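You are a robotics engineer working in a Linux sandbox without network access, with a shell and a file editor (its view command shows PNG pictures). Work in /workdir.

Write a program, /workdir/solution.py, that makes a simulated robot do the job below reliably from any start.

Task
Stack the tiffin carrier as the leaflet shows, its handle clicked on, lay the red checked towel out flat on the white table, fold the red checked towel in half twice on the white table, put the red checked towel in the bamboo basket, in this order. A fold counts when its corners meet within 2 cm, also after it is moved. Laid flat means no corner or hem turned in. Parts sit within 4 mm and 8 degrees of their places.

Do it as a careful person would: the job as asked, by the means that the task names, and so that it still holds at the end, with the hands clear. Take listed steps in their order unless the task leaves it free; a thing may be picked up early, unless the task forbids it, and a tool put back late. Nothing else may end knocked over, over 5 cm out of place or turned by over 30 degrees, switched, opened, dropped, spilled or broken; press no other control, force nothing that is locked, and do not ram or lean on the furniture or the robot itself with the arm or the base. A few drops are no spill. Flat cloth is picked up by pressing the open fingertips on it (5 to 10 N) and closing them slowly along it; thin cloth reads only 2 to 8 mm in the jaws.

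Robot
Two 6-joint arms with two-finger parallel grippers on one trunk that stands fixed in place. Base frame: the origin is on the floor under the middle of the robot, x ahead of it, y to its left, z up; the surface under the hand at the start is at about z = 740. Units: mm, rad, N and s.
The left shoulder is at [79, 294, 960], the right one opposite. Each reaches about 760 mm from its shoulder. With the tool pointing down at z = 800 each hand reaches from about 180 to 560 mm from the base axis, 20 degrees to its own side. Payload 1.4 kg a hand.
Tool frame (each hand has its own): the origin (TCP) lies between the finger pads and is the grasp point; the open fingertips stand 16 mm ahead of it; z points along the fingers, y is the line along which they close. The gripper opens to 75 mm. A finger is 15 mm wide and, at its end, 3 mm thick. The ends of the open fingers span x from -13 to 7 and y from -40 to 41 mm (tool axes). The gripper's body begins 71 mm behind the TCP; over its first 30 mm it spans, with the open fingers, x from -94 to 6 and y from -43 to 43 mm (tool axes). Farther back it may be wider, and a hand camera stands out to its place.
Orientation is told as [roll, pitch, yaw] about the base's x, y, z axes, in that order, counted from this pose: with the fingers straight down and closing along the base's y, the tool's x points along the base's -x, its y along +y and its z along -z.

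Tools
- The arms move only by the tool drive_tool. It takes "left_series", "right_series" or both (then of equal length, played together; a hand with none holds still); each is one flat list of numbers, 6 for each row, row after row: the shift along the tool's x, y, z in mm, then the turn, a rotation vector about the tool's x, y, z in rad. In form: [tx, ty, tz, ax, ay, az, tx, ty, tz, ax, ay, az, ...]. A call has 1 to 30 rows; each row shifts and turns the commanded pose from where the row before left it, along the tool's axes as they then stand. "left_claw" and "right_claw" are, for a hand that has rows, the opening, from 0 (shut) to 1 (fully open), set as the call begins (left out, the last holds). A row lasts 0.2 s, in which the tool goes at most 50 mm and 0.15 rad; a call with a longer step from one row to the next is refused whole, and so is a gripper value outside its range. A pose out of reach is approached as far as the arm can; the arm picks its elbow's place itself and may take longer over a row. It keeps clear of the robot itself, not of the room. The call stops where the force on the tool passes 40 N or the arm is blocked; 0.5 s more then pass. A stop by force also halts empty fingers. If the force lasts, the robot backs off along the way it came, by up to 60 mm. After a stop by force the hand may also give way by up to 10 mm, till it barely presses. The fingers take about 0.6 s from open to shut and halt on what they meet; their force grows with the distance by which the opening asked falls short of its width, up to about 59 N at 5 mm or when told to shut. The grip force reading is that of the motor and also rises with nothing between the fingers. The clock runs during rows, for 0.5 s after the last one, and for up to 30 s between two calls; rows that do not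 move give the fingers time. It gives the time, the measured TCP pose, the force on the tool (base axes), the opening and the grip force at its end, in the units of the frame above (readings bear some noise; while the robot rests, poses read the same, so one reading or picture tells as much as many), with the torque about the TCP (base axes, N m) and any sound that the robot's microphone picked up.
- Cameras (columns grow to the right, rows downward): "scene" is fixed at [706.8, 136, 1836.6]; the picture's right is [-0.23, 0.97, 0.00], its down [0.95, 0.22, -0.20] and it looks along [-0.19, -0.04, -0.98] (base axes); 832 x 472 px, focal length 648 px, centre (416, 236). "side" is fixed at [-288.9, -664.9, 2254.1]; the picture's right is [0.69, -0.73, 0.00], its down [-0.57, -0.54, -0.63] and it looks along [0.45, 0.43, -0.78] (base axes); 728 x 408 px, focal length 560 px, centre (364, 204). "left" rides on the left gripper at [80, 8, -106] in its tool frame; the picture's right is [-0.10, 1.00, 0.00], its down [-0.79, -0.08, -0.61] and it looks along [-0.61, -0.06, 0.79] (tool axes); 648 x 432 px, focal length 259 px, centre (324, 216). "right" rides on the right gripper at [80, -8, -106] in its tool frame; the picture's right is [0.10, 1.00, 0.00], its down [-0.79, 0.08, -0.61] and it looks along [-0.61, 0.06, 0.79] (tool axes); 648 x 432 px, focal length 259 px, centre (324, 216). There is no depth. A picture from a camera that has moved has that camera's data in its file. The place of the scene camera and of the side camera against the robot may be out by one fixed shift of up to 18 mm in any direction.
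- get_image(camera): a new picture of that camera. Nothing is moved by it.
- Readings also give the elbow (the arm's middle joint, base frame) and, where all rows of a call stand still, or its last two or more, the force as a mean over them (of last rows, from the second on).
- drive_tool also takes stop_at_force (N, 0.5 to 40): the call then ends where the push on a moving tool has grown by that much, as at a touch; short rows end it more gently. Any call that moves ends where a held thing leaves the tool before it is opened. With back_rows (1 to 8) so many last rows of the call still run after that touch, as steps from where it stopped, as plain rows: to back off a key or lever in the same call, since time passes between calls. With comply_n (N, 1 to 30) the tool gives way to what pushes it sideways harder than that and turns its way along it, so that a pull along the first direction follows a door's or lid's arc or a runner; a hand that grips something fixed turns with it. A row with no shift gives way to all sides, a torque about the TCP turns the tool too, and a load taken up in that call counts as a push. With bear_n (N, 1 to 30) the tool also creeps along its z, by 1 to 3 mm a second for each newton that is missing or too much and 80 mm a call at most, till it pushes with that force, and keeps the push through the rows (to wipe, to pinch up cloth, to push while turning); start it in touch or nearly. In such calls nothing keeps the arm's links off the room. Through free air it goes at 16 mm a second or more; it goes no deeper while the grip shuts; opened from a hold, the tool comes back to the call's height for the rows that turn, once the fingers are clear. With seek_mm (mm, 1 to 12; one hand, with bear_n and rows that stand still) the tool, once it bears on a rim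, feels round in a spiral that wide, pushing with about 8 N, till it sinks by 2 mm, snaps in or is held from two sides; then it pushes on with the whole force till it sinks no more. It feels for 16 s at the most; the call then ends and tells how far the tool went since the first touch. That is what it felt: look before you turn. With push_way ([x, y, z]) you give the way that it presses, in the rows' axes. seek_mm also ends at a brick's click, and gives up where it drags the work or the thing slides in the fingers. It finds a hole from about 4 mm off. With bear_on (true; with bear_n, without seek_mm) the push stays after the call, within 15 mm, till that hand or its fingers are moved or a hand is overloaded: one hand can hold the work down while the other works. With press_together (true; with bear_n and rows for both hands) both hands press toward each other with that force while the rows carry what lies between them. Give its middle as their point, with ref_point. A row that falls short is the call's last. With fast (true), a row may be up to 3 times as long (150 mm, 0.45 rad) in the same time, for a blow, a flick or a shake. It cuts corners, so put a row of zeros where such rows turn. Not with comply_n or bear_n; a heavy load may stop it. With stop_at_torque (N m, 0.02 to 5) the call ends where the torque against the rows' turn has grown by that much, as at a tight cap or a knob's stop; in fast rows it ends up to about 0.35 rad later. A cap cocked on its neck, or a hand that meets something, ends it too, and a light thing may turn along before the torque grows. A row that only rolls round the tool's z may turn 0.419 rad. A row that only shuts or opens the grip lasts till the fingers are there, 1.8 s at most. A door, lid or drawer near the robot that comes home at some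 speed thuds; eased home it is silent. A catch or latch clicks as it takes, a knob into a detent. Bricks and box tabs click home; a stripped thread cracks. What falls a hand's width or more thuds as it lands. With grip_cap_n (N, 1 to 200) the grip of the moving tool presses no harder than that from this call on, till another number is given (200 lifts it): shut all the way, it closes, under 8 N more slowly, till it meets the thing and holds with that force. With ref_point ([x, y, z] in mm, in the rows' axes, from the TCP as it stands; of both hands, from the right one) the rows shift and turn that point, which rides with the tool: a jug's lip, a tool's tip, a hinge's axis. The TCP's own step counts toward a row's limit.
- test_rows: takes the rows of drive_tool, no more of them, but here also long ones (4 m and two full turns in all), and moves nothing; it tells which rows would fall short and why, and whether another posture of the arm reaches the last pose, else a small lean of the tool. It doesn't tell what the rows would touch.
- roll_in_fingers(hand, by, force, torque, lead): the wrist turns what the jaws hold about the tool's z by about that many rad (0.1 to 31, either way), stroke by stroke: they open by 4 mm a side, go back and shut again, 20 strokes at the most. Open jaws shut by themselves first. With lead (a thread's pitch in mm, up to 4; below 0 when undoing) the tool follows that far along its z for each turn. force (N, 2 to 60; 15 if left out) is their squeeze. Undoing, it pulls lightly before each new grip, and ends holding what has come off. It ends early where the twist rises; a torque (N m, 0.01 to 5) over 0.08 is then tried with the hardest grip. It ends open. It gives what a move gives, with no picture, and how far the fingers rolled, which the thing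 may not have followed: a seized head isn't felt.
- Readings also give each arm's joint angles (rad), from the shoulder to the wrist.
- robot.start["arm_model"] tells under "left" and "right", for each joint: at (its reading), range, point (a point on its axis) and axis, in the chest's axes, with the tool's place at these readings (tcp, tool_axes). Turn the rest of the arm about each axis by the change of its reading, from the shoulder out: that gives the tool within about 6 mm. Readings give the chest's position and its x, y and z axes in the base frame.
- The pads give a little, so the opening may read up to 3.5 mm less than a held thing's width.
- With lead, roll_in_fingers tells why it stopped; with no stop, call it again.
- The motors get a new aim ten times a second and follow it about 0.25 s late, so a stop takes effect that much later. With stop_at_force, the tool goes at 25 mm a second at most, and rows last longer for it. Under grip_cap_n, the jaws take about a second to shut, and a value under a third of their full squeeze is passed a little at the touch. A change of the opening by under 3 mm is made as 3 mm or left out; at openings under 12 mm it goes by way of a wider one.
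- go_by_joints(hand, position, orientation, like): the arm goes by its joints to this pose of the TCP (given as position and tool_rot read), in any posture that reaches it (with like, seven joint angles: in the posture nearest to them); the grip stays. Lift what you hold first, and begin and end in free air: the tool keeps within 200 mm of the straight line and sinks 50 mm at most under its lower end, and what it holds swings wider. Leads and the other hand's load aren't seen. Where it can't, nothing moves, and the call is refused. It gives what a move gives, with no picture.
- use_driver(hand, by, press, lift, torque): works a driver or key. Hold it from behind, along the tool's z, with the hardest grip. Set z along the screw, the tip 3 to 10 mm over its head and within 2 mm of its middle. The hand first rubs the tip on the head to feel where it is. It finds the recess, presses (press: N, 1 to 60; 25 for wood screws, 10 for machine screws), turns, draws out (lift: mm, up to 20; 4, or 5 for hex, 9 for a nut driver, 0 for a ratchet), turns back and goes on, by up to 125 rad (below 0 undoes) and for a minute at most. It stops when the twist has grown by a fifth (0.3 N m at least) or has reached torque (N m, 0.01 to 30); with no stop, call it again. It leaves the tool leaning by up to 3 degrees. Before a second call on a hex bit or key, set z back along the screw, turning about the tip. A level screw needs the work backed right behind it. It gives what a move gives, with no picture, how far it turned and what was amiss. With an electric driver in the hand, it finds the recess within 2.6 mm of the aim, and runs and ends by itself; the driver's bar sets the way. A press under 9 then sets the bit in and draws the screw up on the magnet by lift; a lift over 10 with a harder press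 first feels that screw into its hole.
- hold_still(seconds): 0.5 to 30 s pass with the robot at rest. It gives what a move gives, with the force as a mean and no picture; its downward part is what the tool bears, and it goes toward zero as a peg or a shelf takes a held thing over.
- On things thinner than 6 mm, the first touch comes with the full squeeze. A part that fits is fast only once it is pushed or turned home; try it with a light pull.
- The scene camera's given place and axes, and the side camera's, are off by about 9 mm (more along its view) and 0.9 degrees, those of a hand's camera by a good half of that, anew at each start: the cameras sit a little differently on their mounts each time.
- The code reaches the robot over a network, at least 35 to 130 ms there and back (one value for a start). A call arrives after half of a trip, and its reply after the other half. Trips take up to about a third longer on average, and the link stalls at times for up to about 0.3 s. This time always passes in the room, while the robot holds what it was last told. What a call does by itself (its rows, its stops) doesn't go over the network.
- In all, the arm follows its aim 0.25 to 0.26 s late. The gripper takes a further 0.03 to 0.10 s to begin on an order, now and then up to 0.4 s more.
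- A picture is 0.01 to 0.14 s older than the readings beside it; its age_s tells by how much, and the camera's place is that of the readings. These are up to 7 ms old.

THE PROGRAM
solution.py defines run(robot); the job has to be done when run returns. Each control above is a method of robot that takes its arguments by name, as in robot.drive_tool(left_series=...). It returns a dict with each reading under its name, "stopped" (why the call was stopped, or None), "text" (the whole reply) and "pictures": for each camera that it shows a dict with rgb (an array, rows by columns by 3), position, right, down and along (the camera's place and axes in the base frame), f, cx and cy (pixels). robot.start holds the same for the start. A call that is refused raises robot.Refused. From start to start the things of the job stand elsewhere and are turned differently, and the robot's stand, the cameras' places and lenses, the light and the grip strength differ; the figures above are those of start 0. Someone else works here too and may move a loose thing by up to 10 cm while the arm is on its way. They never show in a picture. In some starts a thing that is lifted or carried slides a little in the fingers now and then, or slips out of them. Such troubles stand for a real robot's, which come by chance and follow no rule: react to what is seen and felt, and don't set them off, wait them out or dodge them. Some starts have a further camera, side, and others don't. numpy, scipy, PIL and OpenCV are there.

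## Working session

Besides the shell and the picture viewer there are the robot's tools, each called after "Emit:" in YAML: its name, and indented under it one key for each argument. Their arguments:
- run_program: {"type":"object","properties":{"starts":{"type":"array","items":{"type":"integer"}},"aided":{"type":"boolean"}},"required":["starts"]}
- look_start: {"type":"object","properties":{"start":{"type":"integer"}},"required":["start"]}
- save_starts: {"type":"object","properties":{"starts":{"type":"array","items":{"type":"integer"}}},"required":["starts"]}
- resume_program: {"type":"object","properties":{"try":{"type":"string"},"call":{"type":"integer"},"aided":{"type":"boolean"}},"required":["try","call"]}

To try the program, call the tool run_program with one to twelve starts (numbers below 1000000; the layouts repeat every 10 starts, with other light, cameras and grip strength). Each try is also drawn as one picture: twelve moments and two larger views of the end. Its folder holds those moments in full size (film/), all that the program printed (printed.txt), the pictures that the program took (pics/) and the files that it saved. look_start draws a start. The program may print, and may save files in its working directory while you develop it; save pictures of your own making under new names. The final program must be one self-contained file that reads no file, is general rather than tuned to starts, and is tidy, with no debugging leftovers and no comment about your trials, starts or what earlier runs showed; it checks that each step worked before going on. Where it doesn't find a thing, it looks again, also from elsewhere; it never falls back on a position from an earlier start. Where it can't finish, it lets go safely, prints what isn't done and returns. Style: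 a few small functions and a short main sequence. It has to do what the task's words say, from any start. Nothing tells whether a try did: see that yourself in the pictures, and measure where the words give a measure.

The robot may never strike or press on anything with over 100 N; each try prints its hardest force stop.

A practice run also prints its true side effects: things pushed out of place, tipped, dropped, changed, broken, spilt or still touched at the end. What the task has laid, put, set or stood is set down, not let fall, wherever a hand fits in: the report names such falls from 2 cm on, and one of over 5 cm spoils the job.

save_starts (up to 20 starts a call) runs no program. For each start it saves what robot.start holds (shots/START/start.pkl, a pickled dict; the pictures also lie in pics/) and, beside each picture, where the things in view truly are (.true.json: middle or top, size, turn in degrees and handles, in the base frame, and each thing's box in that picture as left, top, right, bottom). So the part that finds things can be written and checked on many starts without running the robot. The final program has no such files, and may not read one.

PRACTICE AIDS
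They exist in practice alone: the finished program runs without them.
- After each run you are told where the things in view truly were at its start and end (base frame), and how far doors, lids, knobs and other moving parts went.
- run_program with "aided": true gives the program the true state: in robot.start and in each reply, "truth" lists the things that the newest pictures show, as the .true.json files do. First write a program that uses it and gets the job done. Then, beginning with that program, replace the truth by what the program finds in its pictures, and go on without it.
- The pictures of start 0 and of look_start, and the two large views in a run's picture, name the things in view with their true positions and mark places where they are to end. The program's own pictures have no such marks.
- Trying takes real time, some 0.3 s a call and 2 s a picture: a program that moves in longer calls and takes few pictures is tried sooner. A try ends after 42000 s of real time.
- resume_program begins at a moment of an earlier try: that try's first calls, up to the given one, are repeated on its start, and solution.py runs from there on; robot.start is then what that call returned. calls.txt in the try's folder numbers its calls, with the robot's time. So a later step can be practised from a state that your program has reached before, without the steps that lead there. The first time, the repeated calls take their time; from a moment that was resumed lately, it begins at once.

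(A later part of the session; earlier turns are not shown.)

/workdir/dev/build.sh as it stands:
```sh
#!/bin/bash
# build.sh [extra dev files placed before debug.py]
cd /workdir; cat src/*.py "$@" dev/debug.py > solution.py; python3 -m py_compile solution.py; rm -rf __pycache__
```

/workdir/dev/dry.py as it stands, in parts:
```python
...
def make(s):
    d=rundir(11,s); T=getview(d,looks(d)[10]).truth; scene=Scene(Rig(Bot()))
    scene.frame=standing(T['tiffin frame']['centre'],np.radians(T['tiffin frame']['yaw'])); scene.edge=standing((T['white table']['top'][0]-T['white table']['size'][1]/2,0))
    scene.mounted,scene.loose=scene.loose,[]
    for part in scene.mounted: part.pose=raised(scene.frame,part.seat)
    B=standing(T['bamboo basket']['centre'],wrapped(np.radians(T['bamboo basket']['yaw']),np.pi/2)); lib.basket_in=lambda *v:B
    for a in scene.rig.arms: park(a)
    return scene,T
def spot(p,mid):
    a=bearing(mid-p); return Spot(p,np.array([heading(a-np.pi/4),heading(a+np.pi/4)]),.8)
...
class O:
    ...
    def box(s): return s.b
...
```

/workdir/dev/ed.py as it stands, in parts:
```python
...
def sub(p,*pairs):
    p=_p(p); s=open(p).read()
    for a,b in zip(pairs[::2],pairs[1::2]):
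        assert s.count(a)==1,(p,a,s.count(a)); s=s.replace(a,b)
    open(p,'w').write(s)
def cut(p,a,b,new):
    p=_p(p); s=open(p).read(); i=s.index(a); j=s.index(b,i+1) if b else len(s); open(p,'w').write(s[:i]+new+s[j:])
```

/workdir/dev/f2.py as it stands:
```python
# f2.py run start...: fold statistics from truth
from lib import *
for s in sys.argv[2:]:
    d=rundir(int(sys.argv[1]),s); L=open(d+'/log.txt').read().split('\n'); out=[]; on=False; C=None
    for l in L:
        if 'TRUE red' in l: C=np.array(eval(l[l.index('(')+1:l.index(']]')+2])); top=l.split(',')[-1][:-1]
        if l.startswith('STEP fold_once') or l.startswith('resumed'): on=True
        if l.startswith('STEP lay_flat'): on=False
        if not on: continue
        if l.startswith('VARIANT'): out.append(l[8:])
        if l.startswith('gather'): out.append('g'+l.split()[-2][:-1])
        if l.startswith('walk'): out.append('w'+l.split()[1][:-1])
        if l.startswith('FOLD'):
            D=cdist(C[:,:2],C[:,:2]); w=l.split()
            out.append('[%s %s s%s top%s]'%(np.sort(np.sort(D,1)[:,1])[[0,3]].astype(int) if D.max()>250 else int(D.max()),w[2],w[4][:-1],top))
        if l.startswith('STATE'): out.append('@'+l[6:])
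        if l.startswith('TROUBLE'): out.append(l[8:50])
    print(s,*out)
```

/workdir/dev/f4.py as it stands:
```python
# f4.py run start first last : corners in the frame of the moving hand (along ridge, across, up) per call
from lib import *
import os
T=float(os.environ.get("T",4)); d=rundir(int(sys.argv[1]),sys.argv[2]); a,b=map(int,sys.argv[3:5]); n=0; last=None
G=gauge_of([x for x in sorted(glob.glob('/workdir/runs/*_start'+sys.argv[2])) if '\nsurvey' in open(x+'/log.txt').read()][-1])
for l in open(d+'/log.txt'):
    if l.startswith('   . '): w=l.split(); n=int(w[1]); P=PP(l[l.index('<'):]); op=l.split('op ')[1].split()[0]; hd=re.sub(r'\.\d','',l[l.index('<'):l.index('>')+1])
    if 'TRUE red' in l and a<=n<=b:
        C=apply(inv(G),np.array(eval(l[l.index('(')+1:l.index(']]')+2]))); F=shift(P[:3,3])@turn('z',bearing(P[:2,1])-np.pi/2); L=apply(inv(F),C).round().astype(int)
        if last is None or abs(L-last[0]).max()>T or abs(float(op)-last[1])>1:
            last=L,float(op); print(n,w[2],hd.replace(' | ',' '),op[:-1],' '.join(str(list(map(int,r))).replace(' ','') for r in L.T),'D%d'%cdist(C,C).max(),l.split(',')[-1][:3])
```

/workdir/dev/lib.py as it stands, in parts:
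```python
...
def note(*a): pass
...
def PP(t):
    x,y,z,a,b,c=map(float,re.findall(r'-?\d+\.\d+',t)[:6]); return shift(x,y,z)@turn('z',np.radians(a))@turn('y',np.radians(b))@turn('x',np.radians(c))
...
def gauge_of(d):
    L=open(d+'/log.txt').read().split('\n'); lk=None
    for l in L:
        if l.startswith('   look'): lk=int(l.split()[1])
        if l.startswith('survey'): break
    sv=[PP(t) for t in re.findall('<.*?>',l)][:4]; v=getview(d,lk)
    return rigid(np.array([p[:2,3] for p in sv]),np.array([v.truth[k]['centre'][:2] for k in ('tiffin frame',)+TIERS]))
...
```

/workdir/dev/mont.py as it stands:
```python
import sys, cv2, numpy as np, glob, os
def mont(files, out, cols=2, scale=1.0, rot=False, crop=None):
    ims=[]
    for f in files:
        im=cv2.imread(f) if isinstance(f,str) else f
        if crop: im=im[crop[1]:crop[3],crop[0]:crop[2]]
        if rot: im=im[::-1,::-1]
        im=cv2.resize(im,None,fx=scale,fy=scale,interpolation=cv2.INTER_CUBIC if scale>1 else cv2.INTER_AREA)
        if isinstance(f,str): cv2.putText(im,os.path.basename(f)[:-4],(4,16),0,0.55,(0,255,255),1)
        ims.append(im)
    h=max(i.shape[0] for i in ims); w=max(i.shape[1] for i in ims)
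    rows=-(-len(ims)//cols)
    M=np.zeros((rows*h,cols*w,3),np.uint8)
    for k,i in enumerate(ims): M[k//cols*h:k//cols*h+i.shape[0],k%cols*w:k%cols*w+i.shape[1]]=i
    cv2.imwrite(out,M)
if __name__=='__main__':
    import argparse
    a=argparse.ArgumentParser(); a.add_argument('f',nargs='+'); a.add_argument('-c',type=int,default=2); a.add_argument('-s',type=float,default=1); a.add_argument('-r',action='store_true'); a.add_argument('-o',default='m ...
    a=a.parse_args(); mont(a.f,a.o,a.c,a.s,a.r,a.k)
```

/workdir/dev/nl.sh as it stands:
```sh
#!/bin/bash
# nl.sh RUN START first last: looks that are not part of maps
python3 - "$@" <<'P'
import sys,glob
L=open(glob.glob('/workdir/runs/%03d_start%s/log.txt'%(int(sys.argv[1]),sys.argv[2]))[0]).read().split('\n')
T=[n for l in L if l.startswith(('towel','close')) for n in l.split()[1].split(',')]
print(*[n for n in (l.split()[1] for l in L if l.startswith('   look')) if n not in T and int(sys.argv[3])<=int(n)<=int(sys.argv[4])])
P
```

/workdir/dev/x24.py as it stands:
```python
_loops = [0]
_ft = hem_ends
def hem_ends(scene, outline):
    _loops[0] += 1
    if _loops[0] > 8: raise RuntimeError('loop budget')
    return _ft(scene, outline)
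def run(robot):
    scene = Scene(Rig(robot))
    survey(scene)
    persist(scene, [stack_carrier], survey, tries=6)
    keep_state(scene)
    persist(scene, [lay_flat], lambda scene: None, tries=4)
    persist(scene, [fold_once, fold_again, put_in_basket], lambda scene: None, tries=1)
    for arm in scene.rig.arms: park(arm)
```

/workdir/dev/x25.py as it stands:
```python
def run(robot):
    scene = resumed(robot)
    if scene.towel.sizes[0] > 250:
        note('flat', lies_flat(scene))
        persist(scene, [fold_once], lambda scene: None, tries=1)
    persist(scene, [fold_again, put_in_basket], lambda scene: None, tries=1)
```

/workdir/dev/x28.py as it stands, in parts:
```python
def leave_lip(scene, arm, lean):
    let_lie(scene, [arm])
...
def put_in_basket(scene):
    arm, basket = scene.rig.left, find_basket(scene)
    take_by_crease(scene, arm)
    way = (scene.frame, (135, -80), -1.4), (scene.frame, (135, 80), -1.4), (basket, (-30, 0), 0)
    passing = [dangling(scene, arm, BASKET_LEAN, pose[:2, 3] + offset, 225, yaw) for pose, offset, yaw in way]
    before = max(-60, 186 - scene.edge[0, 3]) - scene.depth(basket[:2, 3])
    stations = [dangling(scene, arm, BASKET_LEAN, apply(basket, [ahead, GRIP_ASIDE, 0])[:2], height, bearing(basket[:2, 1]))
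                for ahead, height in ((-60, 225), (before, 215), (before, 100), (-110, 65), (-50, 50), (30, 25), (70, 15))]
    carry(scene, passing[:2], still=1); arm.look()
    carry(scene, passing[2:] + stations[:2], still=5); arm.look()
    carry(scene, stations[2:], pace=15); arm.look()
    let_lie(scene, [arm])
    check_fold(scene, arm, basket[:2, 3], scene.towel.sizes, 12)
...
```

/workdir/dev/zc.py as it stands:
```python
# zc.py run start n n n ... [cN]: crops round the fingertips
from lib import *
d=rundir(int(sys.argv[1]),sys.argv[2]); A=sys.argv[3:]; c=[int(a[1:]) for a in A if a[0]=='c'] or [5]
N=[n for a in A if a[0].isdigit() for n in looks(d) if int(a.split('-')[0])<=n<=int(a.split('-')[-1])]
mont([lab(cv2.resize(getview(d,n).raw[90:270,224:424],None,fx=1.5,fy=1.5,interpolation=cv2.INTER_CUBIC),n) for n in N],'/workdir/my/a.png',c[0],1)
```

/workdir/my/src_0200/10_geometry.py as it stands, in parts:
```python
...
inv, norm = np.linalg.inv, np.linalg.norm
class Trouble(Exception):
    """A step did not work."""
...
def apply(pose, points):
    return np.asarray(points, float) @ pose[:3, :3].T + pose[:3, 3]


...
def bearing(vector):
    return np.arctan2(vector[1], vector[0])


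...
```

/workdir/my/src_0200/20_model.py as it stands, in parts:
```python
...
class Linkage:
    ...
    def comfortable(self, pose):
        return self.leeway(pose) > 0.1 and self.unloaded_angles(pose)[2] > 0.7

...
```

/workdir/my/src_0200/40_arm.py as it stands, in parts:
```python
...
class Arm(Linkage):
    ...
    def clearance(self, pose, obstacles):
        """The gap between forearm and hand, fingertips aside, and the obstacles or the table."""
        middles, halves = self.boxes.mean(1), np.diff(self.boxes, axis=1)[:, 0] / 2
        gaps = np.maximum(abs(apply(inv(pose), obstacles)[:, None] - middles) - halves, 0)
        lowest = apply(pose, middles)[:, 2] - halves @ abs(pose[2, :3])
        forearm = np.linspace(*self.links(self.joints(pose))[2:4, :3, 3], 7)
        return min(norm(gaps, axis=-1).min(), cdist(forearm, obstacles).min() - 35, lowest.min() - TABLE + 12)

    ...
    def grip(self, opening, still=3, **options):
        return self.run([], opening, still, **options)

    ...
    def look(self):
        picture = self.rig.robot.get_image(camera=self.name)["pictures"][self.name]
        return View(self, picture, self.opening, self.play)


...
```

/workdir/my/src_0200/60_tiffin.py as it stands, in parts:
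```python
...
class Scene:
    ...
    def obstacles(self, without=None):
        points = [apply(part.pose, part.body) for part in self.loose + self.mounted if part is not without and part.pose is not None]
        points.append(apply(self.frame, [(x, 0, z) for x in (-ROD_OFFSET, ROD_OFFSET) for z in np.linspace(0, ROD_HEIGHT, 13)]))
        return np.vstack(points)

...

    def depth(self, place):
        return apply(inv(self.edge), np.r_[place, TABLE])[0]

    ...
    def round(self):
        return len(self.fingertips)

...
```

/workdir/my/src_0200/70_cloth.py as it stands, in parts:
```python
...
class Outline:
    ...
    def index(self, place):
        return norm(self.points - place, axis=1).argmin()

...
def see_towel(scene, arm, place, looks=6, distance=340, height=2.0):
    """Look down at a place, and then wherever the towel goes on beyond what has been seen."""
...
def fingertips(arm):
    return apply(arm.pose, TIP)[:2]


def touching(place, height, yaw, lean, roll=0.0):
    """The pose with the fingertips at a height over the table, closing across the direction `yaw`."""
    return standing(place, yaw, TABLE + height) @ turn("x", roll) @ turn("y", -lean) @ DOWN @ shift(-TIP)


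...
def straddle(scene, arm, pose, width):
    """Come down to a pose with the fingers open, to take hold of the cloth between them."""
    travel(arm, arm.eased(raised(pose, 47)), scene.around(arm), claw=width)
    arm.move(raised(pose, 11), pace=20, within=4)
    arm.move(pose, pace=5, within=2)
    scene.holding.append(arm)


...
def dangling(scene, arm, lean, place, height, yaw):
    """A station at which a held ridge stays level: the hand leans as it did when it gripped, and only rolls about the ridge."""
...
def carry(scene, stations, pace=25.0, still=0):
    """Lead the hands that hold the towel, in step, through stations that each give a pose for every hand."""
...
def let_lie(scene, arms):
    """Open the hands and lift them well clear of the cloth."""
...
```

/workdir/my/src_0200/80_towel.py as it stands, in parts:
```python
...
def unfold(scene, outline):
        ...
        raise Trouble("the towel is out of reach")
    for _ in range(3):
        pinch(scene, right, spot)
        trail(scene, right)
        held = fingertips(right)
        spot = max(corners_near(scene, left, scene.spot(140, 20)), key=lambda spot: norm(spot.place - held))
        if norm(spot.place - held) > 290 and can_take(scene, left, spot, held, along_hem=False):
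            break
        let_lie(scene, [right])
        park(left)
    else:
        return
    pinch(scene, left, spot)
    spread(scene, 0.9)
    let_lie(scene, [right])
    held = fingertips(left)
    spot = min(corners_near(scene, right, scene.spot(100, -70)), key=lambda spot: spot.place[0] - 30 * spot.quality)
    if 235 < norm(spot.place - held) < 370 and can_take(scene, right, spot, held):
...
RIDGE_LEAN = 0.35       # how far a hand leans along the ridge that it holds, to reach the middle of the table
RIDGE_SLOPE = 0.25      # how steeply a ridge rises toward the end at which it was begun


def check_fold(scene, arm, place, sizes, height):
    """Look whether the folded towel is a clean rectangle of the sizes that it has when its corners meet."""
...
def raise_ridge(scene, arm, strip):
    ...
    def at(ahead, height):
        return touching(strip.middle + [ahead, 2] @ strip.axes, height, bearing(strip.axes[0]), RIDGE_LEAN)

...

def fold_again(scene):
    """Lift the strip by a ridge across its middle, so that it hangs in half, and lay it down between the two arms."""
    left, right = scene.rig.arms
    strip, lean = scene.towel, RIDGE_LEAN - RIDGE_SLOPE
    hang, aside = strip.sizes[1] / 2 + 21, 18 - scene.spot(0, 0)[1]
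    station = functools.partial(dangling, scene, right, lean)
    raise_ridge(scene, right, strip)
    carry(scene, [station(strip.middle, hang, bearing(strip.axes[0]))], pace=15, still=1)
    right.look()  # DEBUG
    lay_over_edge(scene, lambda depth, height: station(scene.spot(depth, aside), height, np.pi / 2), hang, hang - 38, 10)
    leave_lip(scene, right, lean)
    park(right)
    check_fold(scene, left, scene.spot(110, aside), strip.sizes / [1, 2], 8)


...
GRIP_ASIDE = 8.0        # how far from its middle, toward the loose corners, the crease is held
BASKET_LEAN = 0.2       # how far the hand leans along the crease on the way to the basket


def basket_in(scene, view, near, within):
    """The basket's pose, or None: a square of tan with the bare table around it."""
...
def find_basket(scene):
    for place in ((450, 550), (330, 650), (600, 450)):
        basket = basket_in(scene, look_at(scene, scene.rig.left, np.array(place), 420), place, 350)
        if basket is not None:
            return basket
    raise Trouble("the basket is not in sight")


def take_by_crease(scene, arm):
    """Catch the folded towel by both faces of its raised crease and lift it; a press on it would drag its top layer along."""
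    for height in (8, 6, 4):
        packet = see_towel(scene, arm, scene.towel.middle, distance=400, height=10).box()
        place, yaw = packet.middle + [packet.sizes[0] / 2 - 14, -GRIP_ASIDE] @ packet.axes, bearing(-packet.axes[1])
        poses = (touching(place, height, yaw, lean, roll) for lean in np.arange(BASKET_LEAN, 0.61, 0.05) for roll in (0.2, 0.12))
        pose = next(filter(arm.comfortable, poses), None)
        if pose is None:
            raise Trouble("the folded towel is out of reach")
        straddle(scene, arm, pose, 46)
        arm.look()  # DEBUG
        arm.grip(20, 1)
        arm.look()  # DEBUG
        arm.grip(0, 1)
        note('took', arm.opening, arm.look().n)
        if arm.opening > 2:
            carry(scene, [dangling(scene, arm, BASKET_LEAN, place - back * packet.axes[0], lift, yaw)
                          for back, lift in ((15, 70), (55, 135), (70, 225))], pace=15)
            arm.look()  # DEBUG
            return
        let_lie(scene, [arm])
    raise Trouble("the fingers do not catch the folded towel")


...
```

Emit:
resume_program:
  try: "042_start65"
  call: 554
  aided: true

```text
start 65: the program ran to its end; ended at 890 s after 71 calls; force stops 0; side effects: none; picture: runs/062_start65/film.png
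truly, at the start (base frame, mm): tiffin frame middle [416.0, 352.0, 831.0], turned -90.0 degrees; rice tier middle [466.0, 29.0, 766.0], turned 1.0 degrees; rendang tier middle [439.0, 195.0, 766.0], turned 175.0 degrees; green bean tier middle [569.0, 353.0, 766.0], turned -97.0 degrees; tiffin lid middle [642.0, 22.0, 753.0], turned 119.0 degrees; tiffin handle middle [580.0, 185.0, 749.0], turned -99.0 degrees; red checked towel middle [466.0, -245.0, 760.0], its own corners [[522.0, -164.0, 751.0], [500.0, -269.0, 741.0], [382.0, -347.0, 741.0], [472.0, -179.0, 741.0]], 20% lying open; white table top [737.0, 340.0, 740.0], turned -90.0 degrees; towel basket top [479.0, 593.0, 744.0], turned -92.0 degrees
truly, at the end (base frame, mm): tiffin frame middle [416.0, 351.0, 831.0], turned -90.0 degrees; rice tier middle [415.0, 350.0, 770.0], turned 90.0 degrees; rendang tier middle [415.0, 350.0, 816.0], turned -89.0 degrees; green bean tier middle [415.0, 350.0, 862.0], turned -89.0 degrees; tiffin lid middle [417.0, 352.0, 895.0], turned 114.0 degrees; tiffin handle middle [416.0, 351.0, 923.0], turned 91.0 degrees; red checked towel middle [471.0, 604.0, 749.0], its own corners [[407.0, 695.0, 745.0], [387.0, 676.0, 753.0], [391.0, 684.0, 749.0], [391.0, 684.0, 747.0]], 27% lying open; white table top [737.0, 340.0, 740.0], turned -90.0 degrees; towel basket top [479.0, 593.0, 744.0], turned -92.0 degrees; bamboo basket middle [479.0, 593.0, 757.0], turned -92.0 degrees
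```

```bash
cd /workdir/dev; cat > rr.sh <<'EOF'
#!/bin/bash
cd /workdir/dev; python3 f2.py $1 $2 | cut -c1-200; python3 zc.py $1 $2 $(./nl.sh $1 $2 ${3:-595} 1922) c5; T=5 python3 f4.py $1 $2 ${4:-583} 1924 | uniq -w3 | cut -c1-200 | tail -${5:-24}
EOF
chmod +x rr.sh; ./rr.sh 62 65
```

```text
65 g4.9 w3.8 w3.8 w3.5 [15 [166.9,163.9] s19.4 top758] @592 [27 [175.2,168.2] s5.4 top772] @625
583 r <448 19 757 y90 p-6 r-0> 20.5 [-84,-85,-76,-82] [147,132,144,147] [-8,-17,-16,-16] D17 781
584 r <450 20 857 y91 p-8 r-3> 20.5 [-84,-85,-76,-82] [148,135,146,150] [-108,-116,-116,-116] D15 758
605 l <457 10 748 y-92 p-11 r11> 19.7 [75,76,67,73] [-154,-141,-153,-155] [2,-7,-6,-6] D15 758
607 l <458 9 748 y-92 p-11 r11> 3.5 [75,76,67,72] [-153,-140,-152,-154] [1,-8,-7,-6] D15 762
609 l <388 12 957 y-90 p-11 r3> 3.2 [79,70,66,70] [-8,13,5,-1] [-153,-159,-165,-163] D23 967
611 l <537 419 969 y-83 p-11 r14> 3.2 [73,65,58,64] [-20,4,-6,-12] [-158,-162,-168,-167] D25 975
613 l <295 598 954 y86 p-10 r-0> 2.7 [76,60,65,68] [1,32,21,12] [-158,-165,-169,-168] D36 959
614 l <252 601 950 y86 p-10 r0> 2.7 [68,57,62,64] [-27,8,-5,-11] [-159,-168,-170,-169] D38 956
616 l <530 600 767 y90 p-12 r-10> 2.7 [83,64,71,72] [140,160,156,156] [-23,-14,-19,-21] D29 782
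618 l <531 599 762 y90 p-12 r-11> 19.7 [85,66,74,74] [141,160,156,156] [-18,-10,-14,-16] D28 772
```

View /workdir/my/a.png

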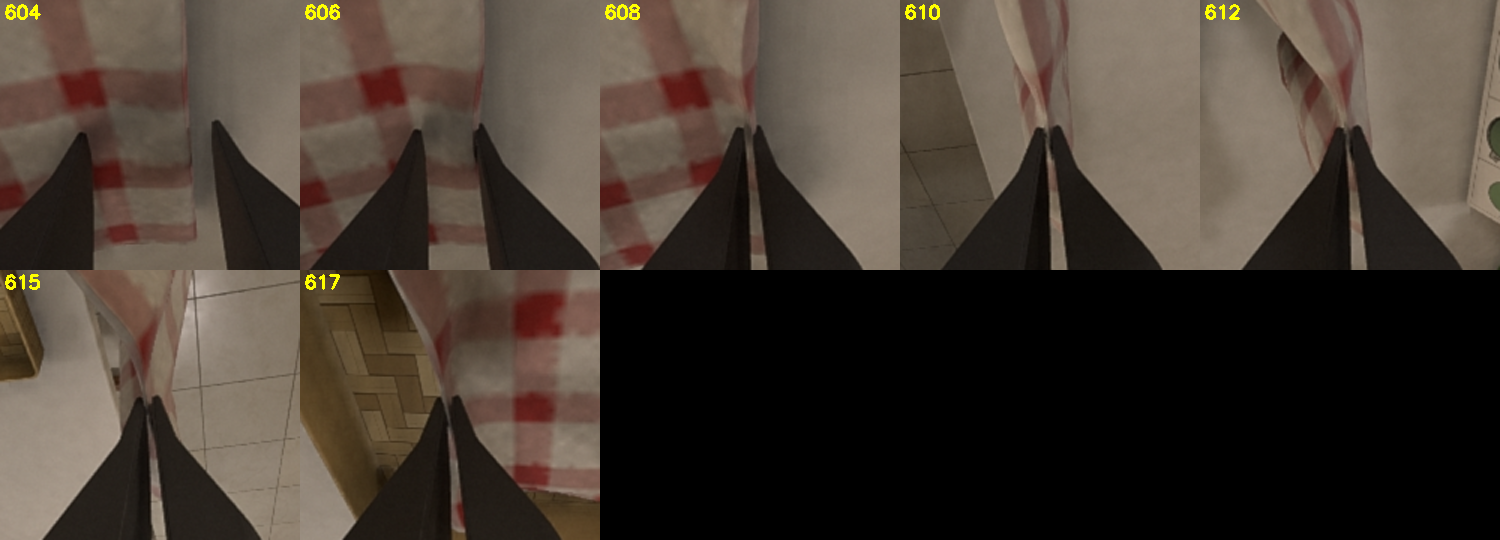

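```bash
cd /workdir/dev; cat > k1.py <<'EOF'
import lib
from lib import *
src=open('dry.py').read().split("def spot(")[0]
exec(src)
for s in (20,21,22,13,24,25,16,27,28,29):
    scene,T=make(s); arm=scene.rig.left; B=lib.basket_in()
    def ok(p): return arm.comfortable(p) and arm.clearance(p,scene.obstacles())>12
    def need(place,h,yaw,lean=0):
        for roll in sorted(np.arange(-0.9, 0.91, 0.06), key=abs):
            if ok(touching(np.array(place),h,yaw,lean,roll)): return '%.2f'%roll
        return ' -- '
    def maxyaw(place,h,roll,lean=0):
        return next((y for y in range(110,30,-2) if ok(touching(np.array(place),h,np.radians(y),lean,roll))),0)
    out=[]
    for y in (10,50):
        c=np.array([scene.edge[0,3]+125,y]); out+=[maxyaw(c,8,-.2),maxyaw(c,8,0),maxyaw(c,8,.25),maxyaw(c-[70,0],215,0),'|']
    x=max(scene.edge[0,3]-60,186)
    print(s,scene.edge[0,3],scene.frame[:2,3].round(),*out,*[need((x,y),215,1.5) for y in (150,200,250,300,400,500)])
EOF
python3 k1.py; sed -n 1,110p ../src/20_model.py | grep -n "leeway" -A8 | head -40; grep -n "LIMITS\|RANGE" ../src/20_model.py | head
```

```text
20 330.0 [387. 261.] 78 80 0 0 | 84 84 88 80 | -0.00 -0.00 -0.00 -0.00 -0.00 -0.00
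21 330.0 [420. 300.] 78 80 0 0 | 84 84 88 80 | -0.00 -0.00 -0.00 -0.00 -0.00 -0.00
22 330.0 [428. 251.] 78 80 0 0 | 40 66 88 80 | -0.00 -0.00 -0.00 -0.00 -0.00 -0.00
13 330.0 [406. 300.] 78 80 0 0 | 84 84 88 80 | -0.00 -0.00 -0.00 -0.00 -0.00 -0.00
24 280.0 [370. 300.] 76 76 80 72 | 80 82 84 76 |  --  -0.00 -0.00 -0.00 -0.00 -0.00
25 330.0 [439. 398.] 78 80 0 0 | 84 84 88 80 | -0.00 -0.00 -0.00 -0.00 -0.00 -0.00
16 230.0 [326. 352.] 72 72 76 66 | 76 78 82 72 |  --  -0.00 -0.06 -0.00 -0.00 -0.00
27 330.0 [398. 264.] 78 80 0 0 | 84 84 88 80 | -0.00 -0.00 -0.00 -0.00 -0.00 -0.00
28 330.0 [420. 350.] 78 80 0 0 | 84 84 88 80 | -0.00 -0.00 -0.00 -0.00 -0.00 -0.00
29 330.0 [420. 250.] 78 80 0 0 | 44 68 88 80 | -0.00 -0.00 -0.00 -0.00 -0.00 -0.00
83:    def leeway(self, pose):
84-        """How far the joints stay from their ends at this pose; below 0 it is out of reach."""
85-        q = self.unloaded_angles(pose)
86-        return min((q - JOINT_LOW).min(), (JOINT_HIGH - q).min())
87-
88-    def comfortable(self, pose):
89:        return self.leeway(pose) > 0.1 and self.unloaded_angles(pose)[2] > 0.7
90-
91-    def leaning(self, point, lean=0.0, spin=0.0, roll=0.0):
92-        """The tool at a point, its fingers leaning away from the shoulder."""
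93-        away = bearing(np.asarray(point) - self.base)
94-        return shift(point) @ turn("z", away) @ turn("y", -lean) @ turn("x", roll) @ turn("z", spin) @ DOWN
95-
96-    def easy(self, point, spin=0.0, roll=0.0, least=0.0):
97-        """The most upright pose at a point that the arm reaches in comfort."""
--
108:        return next((option for option in tipped if self.leeway(option) > 0.08), pose)
109-
110-
```

```bash
cd /workdir/dev; cat > t60.py <<'EOF'
from lib import *
for d in sorted(glob.glob('/workdir/runs/04[12]_start*')):
    L=open(d+'/log.txt').read().split('\n'); out={'left':[],'right':[]}
    for i,l in enumerate(L):
        if l.startswith('gather'):
            calls=[x for x in L[max(0,i-25):i] if x.startswith('   . ')]
            P=PP(calls[-2][calls[-2].index('<'):]); out[l.split()[1]].append(P[2,3]-740)
    print(d[-11:],*[k[0]+str(np.round(v,0).astype(int)) for k,v in out.items()])
EOF
python3 t60.py | cut -c1-150
```

```text
041_start50 l[] r[3 2 2]
041_start51 l[0 1 0 0] r[1 0 1 1 1]
041_start52 l[ 1 -1 -1 -1  1] r[ 6  0 -2 -1 -2 -2]
041_start53 l[-1  0  0 -1] r[1 5 0 0 4 6]
041_start55 l[-1  0  0  0] r[-5 -3 -6 -7 -6 -8 -8]
041_start56 l[-2  0  0  0  5] r[3 2 2 2 2 2]
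041_start58 l[] r[]
041_start59 l[2 1 0 1 2] r[1 0 1 2 2 1 1]
041_start60 l[2 2 2 2 2 4] r[2 2 2 0 0 1 1]
041_start72 l[0 0 0 0] r[ 0 -1 -1 -2 -2 -1]
041_start74 l[1 0 0 0 0 0 0 2] r[-1  0  0 -1 -1 -1 -1  0  1 -1  0 -1  0]
041_start77 l[0 0 1 2 0 1 0 0] r[ 2  0 -1  1  1 -1  0  0 -1  0  0  1  0  2  0]
042_start61 l[2 2 2 1 1 1 1 1 4] r[0 1 1 0 1 2 2 1 1 0 0 0 0 1]
042_start62 l[ 0 -1  1  0  0 -2  0  0  0  1] r[ 0 -2 -2 -2 -2 -3 -2 -2 -2 -2]
042_start63 l[-1  1  0  0  0  0  0  0  0] r[2 6 5 3 2 7 0 1 0 0 0 2 0 0 4 4]
042_start64 l[6 2 1 1 1 1 1 1] r[-1  0 -2 -1 -1 -1 -1 -1 -2 -2]
042_start65 l[ 0  0  0 -1  2] r[ 1  1  0 -1 -2  0 -2 -3]
042_start66 l[-1 -1 -1 -1 -1  0 -1] r[3 3 2 2 2 2 2 2 2 2 2]
042_start67 l[ 2  2  1  1  2 10] r[ 0 -1  0 -1 -1 -1]
042_start68 l[ 0 -1  1  0  0  0  0 -1  2] r[1 1 0 0 0 0 0 0 0 1]
042_start69 l[1 1 1 2 3] r[3 0 1 1 0 1 1]
042_start70 l[2 1 1 1 1 2] r[ 2  1 -1  0 -1 -1 -1 -1]
042_start71 l[1 1 2 2 1 1 1 1 1 3] r[1 1 1 0 0 1 0 1 0 0 0 0 0 0]
042_start76 l[-2 -1  0  0 -1  0 -1  0] r[2 1 1 1 2 2 1 4 2 1 1 2 2 1 1 1]
```

```bash
cd /workdir/dev; cat ed.py; cat > e.py <<'EOF'
from ed import *
cut('80_towel','def leave_lip','def fold_again','')
sub('80_towel','''    hang, aside = strip.sizes[1] / 2 + 21, 18 - scene.spot(0, 0)[1]
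''','''    hang, (ahead, across) = strip.sizes[1] / 2 + 21, scene.spot(130, 0) - right.base[:2]
    aside = np.sqrt(UPRIGHT_REACH ** 2 - ahead ** 2) - across
''','''    leave_lip(scene, right, lean)
''','''    let_lie(scene, [right])
''','''RIDGE_SLOPE = 0.25      # how steeply a ridge rises toward the end at which it was begun
''','''RIDGE_SLOPE = 0.25      # how steeply a ridge rises toward the end at which it was begun
UPRIGHT_REACH = 510.0   # how far from its arm's axis a hand can hold that ridge upright
''','[ahead, 2] @ strip.axes','[ahead, 4] @ strip.axes',
'''BASKET_LEAN = 0.2       # how far the hand leans along the crease on the way to the basket
''','')
cut('80_towel','def take_by_crease',None,'''def along_crease(arm, place, axes):
    """The direction of a crease that runs to the left, or as near to it as the wrist turns at a place."""
    return min(bearing(axes[1]), bearing(place + [0, 60] - arm.base[:2]) + 1.88)


def by_crease(scene, arm, place, height, axes):
    return dangling(scene, arm, 0.0, place, height, along_crease(arm, place, axes))


def take_by_crease(scene, arm):
    """Catch the folded towel by both faces of its raised crease and lift it; a press on it would drag its top layer along."""
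    for height in (8, 6, 4):
        packet = see_towel(scene, arm, scene.towel.middle, distance=400, height=10).box()
        place = packet.middle + [packet.sizes[0] / 2 - 14, -GRIP_ASIDE] @ packet.axes
        straddle(scene, arm, by_crease(scene, arm, place, height, packet.axes)[arm], 44)
        arm.look()  # DEBUG
        arm.grip(20, 1)
        arm.look()  # DEBUG
        arm.grip(0, 1)
        note('took', arm.opening, arm.look().n)
        if arm.opening > 2:
            way = (-15, 0, 70), (-55, 10, 135), (-90, 40, 200)
            carry(scene, [by_crease(scene, arm, place + [ahead, aside], lift, packet.axes) for ahead, aside, lift in way], pace=15)
            arm.look()  # DEBUG
            return
        let_lie(scene, [arm])
    raise Trouble("the fingers do not catch the folded towel")


def way_in(scene, arm, basket):
    """Stations that lower the hanging towel before the table and draw it into the basket; edge and rim comb it straight."""
    before = scene.overhang() - scene.depth(basket[:2, 3])
    way = (before, 200), (before, 100), (-110, 65), (-50, 50), (30, 25), (70, 14)
    return [by_crease(scene, arm, apply(basket, [ahead, -GRIP_ASIDE, 0])[:2], height, basket[:2, :2].T) for ahead, height in way]


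def put_in_basket(scene):
    """Carry the folded towel past the near side of the carrier, and lay it in the basket with the same side up."""
    arm, basket = scene.rig.left, find_basket(scene)
    take_by_crease(scene, arm)
    places = [np.array([scene.spot(scene.overhang(), 0)[0], y]) for y in (fingertips(arm)[1] + 100, scene.frame[1, 3] + 60)]
    carry(scene, [by_crease(scene, arm, place, 200, np.eye(2)) for place in places] + way_in(scene, arm, basket)[:1], still=1)
    seen = basket_in(scene, arm.look(), basket[:2, 3], 115)
    basket = basket if seen is None else seen
    stations = way_in(scene, arm, basket)
    carry(scene, stations[:1], pace=20, still=2)
    carry(scene, stations[1:], pace=15)
    arm.look()  # DEBUG
    let_lie(scene, [arm])
    check_fold(scene, arm, basket[:2, 3], scene.towel.sizes, 12)
    if norm(scene.towel.middle - basket[:2, 3]) > 40:
        raise Trouble("the towel does not lie in the basket")


''')
sub('70_cloth','''    before = max(-60, 186 - scene.edge[0, 3])
''','''    before = scene.overhang()
''')
sub('60_tiffin','''    def depth(self, place):''','''    def overhang(self):
        """The depth, before the table's edge, at which a hand lets the towel hang free."""
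        return max(-60, 186 - self.edge[0, 3])

    def depth(self, place):''')
EOF
python3 e.py; ./build.sh dev/resume.py dev/x25.py; python3 dry.py 2>&1 | cut -c1-260
```

```text
import glob
def _p(p): return '/workdir/'+p if '/' in p else glob.glob('/workdir/src/'+p+'*')[0]
def sub(p,*pairs):
    p=_p(p); s=open(p).read()
    for a,b in zip(pairs[::2],pairs[1::2]):
        assert s.count(a)==1,(p,a,s.count(a)); s=s.replace(a,b)
    open(p,'w').write(s)
def cut(p,a,b,new):
    p=_p(p); s=open(p).read(); i=s.index(a); j=s.index(b,i+1) if b else len(s); open(p,'w').write(s[:i]+new+s[j:])
20 330.0 [387. 261.] 177 253 374 418 455
21 330.0 [420. 300.] 176 251 372 416 452
22 330.0 [428. 251.] 177 253 375 418 453
13 330.0 [406. 300.] 176 251 372 416 452
24 280.0 [370. 300.] 176 250 370 414 449
25 330.0 [439. 398.] 176 250 370 414 450
16 230.0 [326. 352.] 176 251 368 412 446
27 330.0 [398. 264.] 177 253 374 417 452
28 330.0 [420. 350.] 176 251 371 415 451
29 330.0 [420. 250.] 177 253 374 417 452
```

Emit:
resume_program:
  try: "042_start65"
  call: 554
  aided: true

```text
start 65: the program ran to its end; ended at 887 s after 73 calls; force stops 0; side effects: none; picture: runs/063_start65/film.png
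truly, at the start (base frame, mm): tiffin frame middle [416.0, 352.0, 831.0], turned -90.0 degrees; rice tier middle [466.0, 29.0, 766.0], turned 1.0 degrees; rendang tier middle [439.0, 195.0, 766.0], turned 175.0 degrees; green bean tier middle [569.0, 353.0, 766.0], turned -97.0 degrees; tiffin lid middle [642.0, 22.0, 753.0], turned 119.0 degrees; tiffin handle middle [580.0, 185.0, 749.0], turned -99.0 degrees; red checked towel middle [466.0, -245.0, 760.0], its own corners [[522.0, -164.0, 751.0], [500.0, -269.0, 741.0], [382.0, -347.0, 741.0], [472.0, -179.0, 741.0]], 20% lying open; white table top [737.0, 340.0, 740.0], turned -90.0 degrees; towel basket top [479.0, 593.0, 744.0], turned -92.0 degrees
truly, at the end (base frame, mm): tiffin frame middle [416.0, 351.0, 831.0], turned -90.0 degrees; rice tier middle [415.0, 350.0, 770.0], turned 90.0 degrees; rendang tier middle [415.0, 350.0, 816.0], turned -89.0 degrees; green bean tier middle [415.0, 350.0, 862.0], turned -89.0 degrees; tiffin lid middle [417.0, 352.0, 895.0], turned 114.0 degrees; tiffin handle middle [416.0, 351.0, 923.0], turned 91.0 degrees; red checked towel middle [468.0, 589.0, 748.0], its own corners [[386.0, 511.0, 754.0], [393.0, 507.0, 745.0], [390.0, 509.0, 746.0], [385.0, 511.0, 746.0]], 26% lying open; white table top [737.0, 340.0, 740.0], turned -90.0 degrees; towel basket top [479.0, 593.0, 744.0], turned -92.0 degrees; bamboo basket middle [479.0, 593.0, 757.0], turned -92.0 degrees
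```

```bash
cd /workdir/dev; ./rr.sh 63 65
```

```text
65 g3.8 w3.5 w3.5 w3.5 [12 [166.8,162.3] s17.8 top758] @592 [8 [169.5,164.2] s15.2 top761] @627
583 r <448 57 756 y91 p-6 r-6> 20.5 [-83,-83,-79,-82] [146,134,141,146] [-8,-15,-15,-14] D13 780
584 r <450 57 857 y92 p-8 r-9> 20.5 [-84,-84,-80,-82] [146,135,142,147] [-107,-116,-116,-115] D14 758
603 l <455 49 752 y82 p-0 r0> 44.3 [-98,-96,-93,-97] [138,127,135,139] [-3,-11,-11,-10] D13 758
611 l <457 46 749 y81 p0 r0> 3.0 [-93,-93,-91,-93] [140,130,137,141] [1,-8,-8,-7] D13 765
613 l <369 84 934 y81 p-0 r0> 3.0 [-49,-51,-48,-45] [3,-40,-21,2] [-158,-159,-164,-164] D43 944
615 l <252 587 942 y87 p-0 r-0> 3.0 [-52,-47,-47,-47] [2,-42,-21,2] [-160,-160,-166,-166] D45 949
617 l <250 586 939 y87 p0 r0> 3.0 [-49,-45,-45,-44] [-2,-45,-24,-1] [-159,-160,-166,-166] D44 946
618 l <528 576 759 y87 p-0 r-16> 3.0 [-78,-82,-80,-78] [154,148,150,155] [-4,-14,-14,-14] D12 772
620 l <531 576 759 y87 p-0 r-16> 20.0 [-79,-83,-81,-79] [157,150,153,158] [-6,-14,-14,-14] D12 762
621 l <533 576 856 y87 p-2 r-20> 20.0 [-80,-84,-82,-80] [158,150,153,159] [-102,-112,-110,-110] D12 761
```

View /workdir/my/a.png

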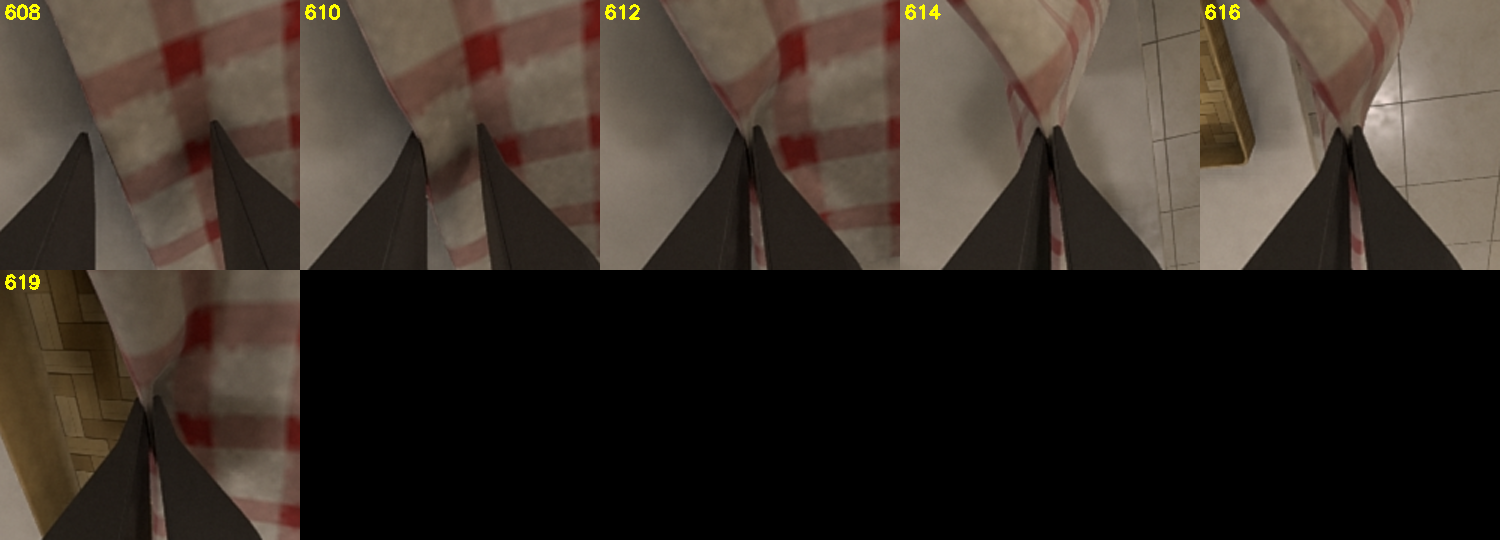

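```bash
cd /workdir/dev; cat > e.py <<'EOF'
from ed import *
sub('80_towel','aside = np.sqrt(UPRIGHT_REACH ** 2 - ahead ** 2) - across','aside = min(np.sqrt(UPRIGHT_REACH ** 2 - ahead ** 2) - across, 110)')
EOF
python3 e.py; ./build.sh dev/x24.py; python3 dry.py 2>&1 | grep : | cut -c1-260; cp -r ../src ../my/src_0240
```

```text
(no output)
```

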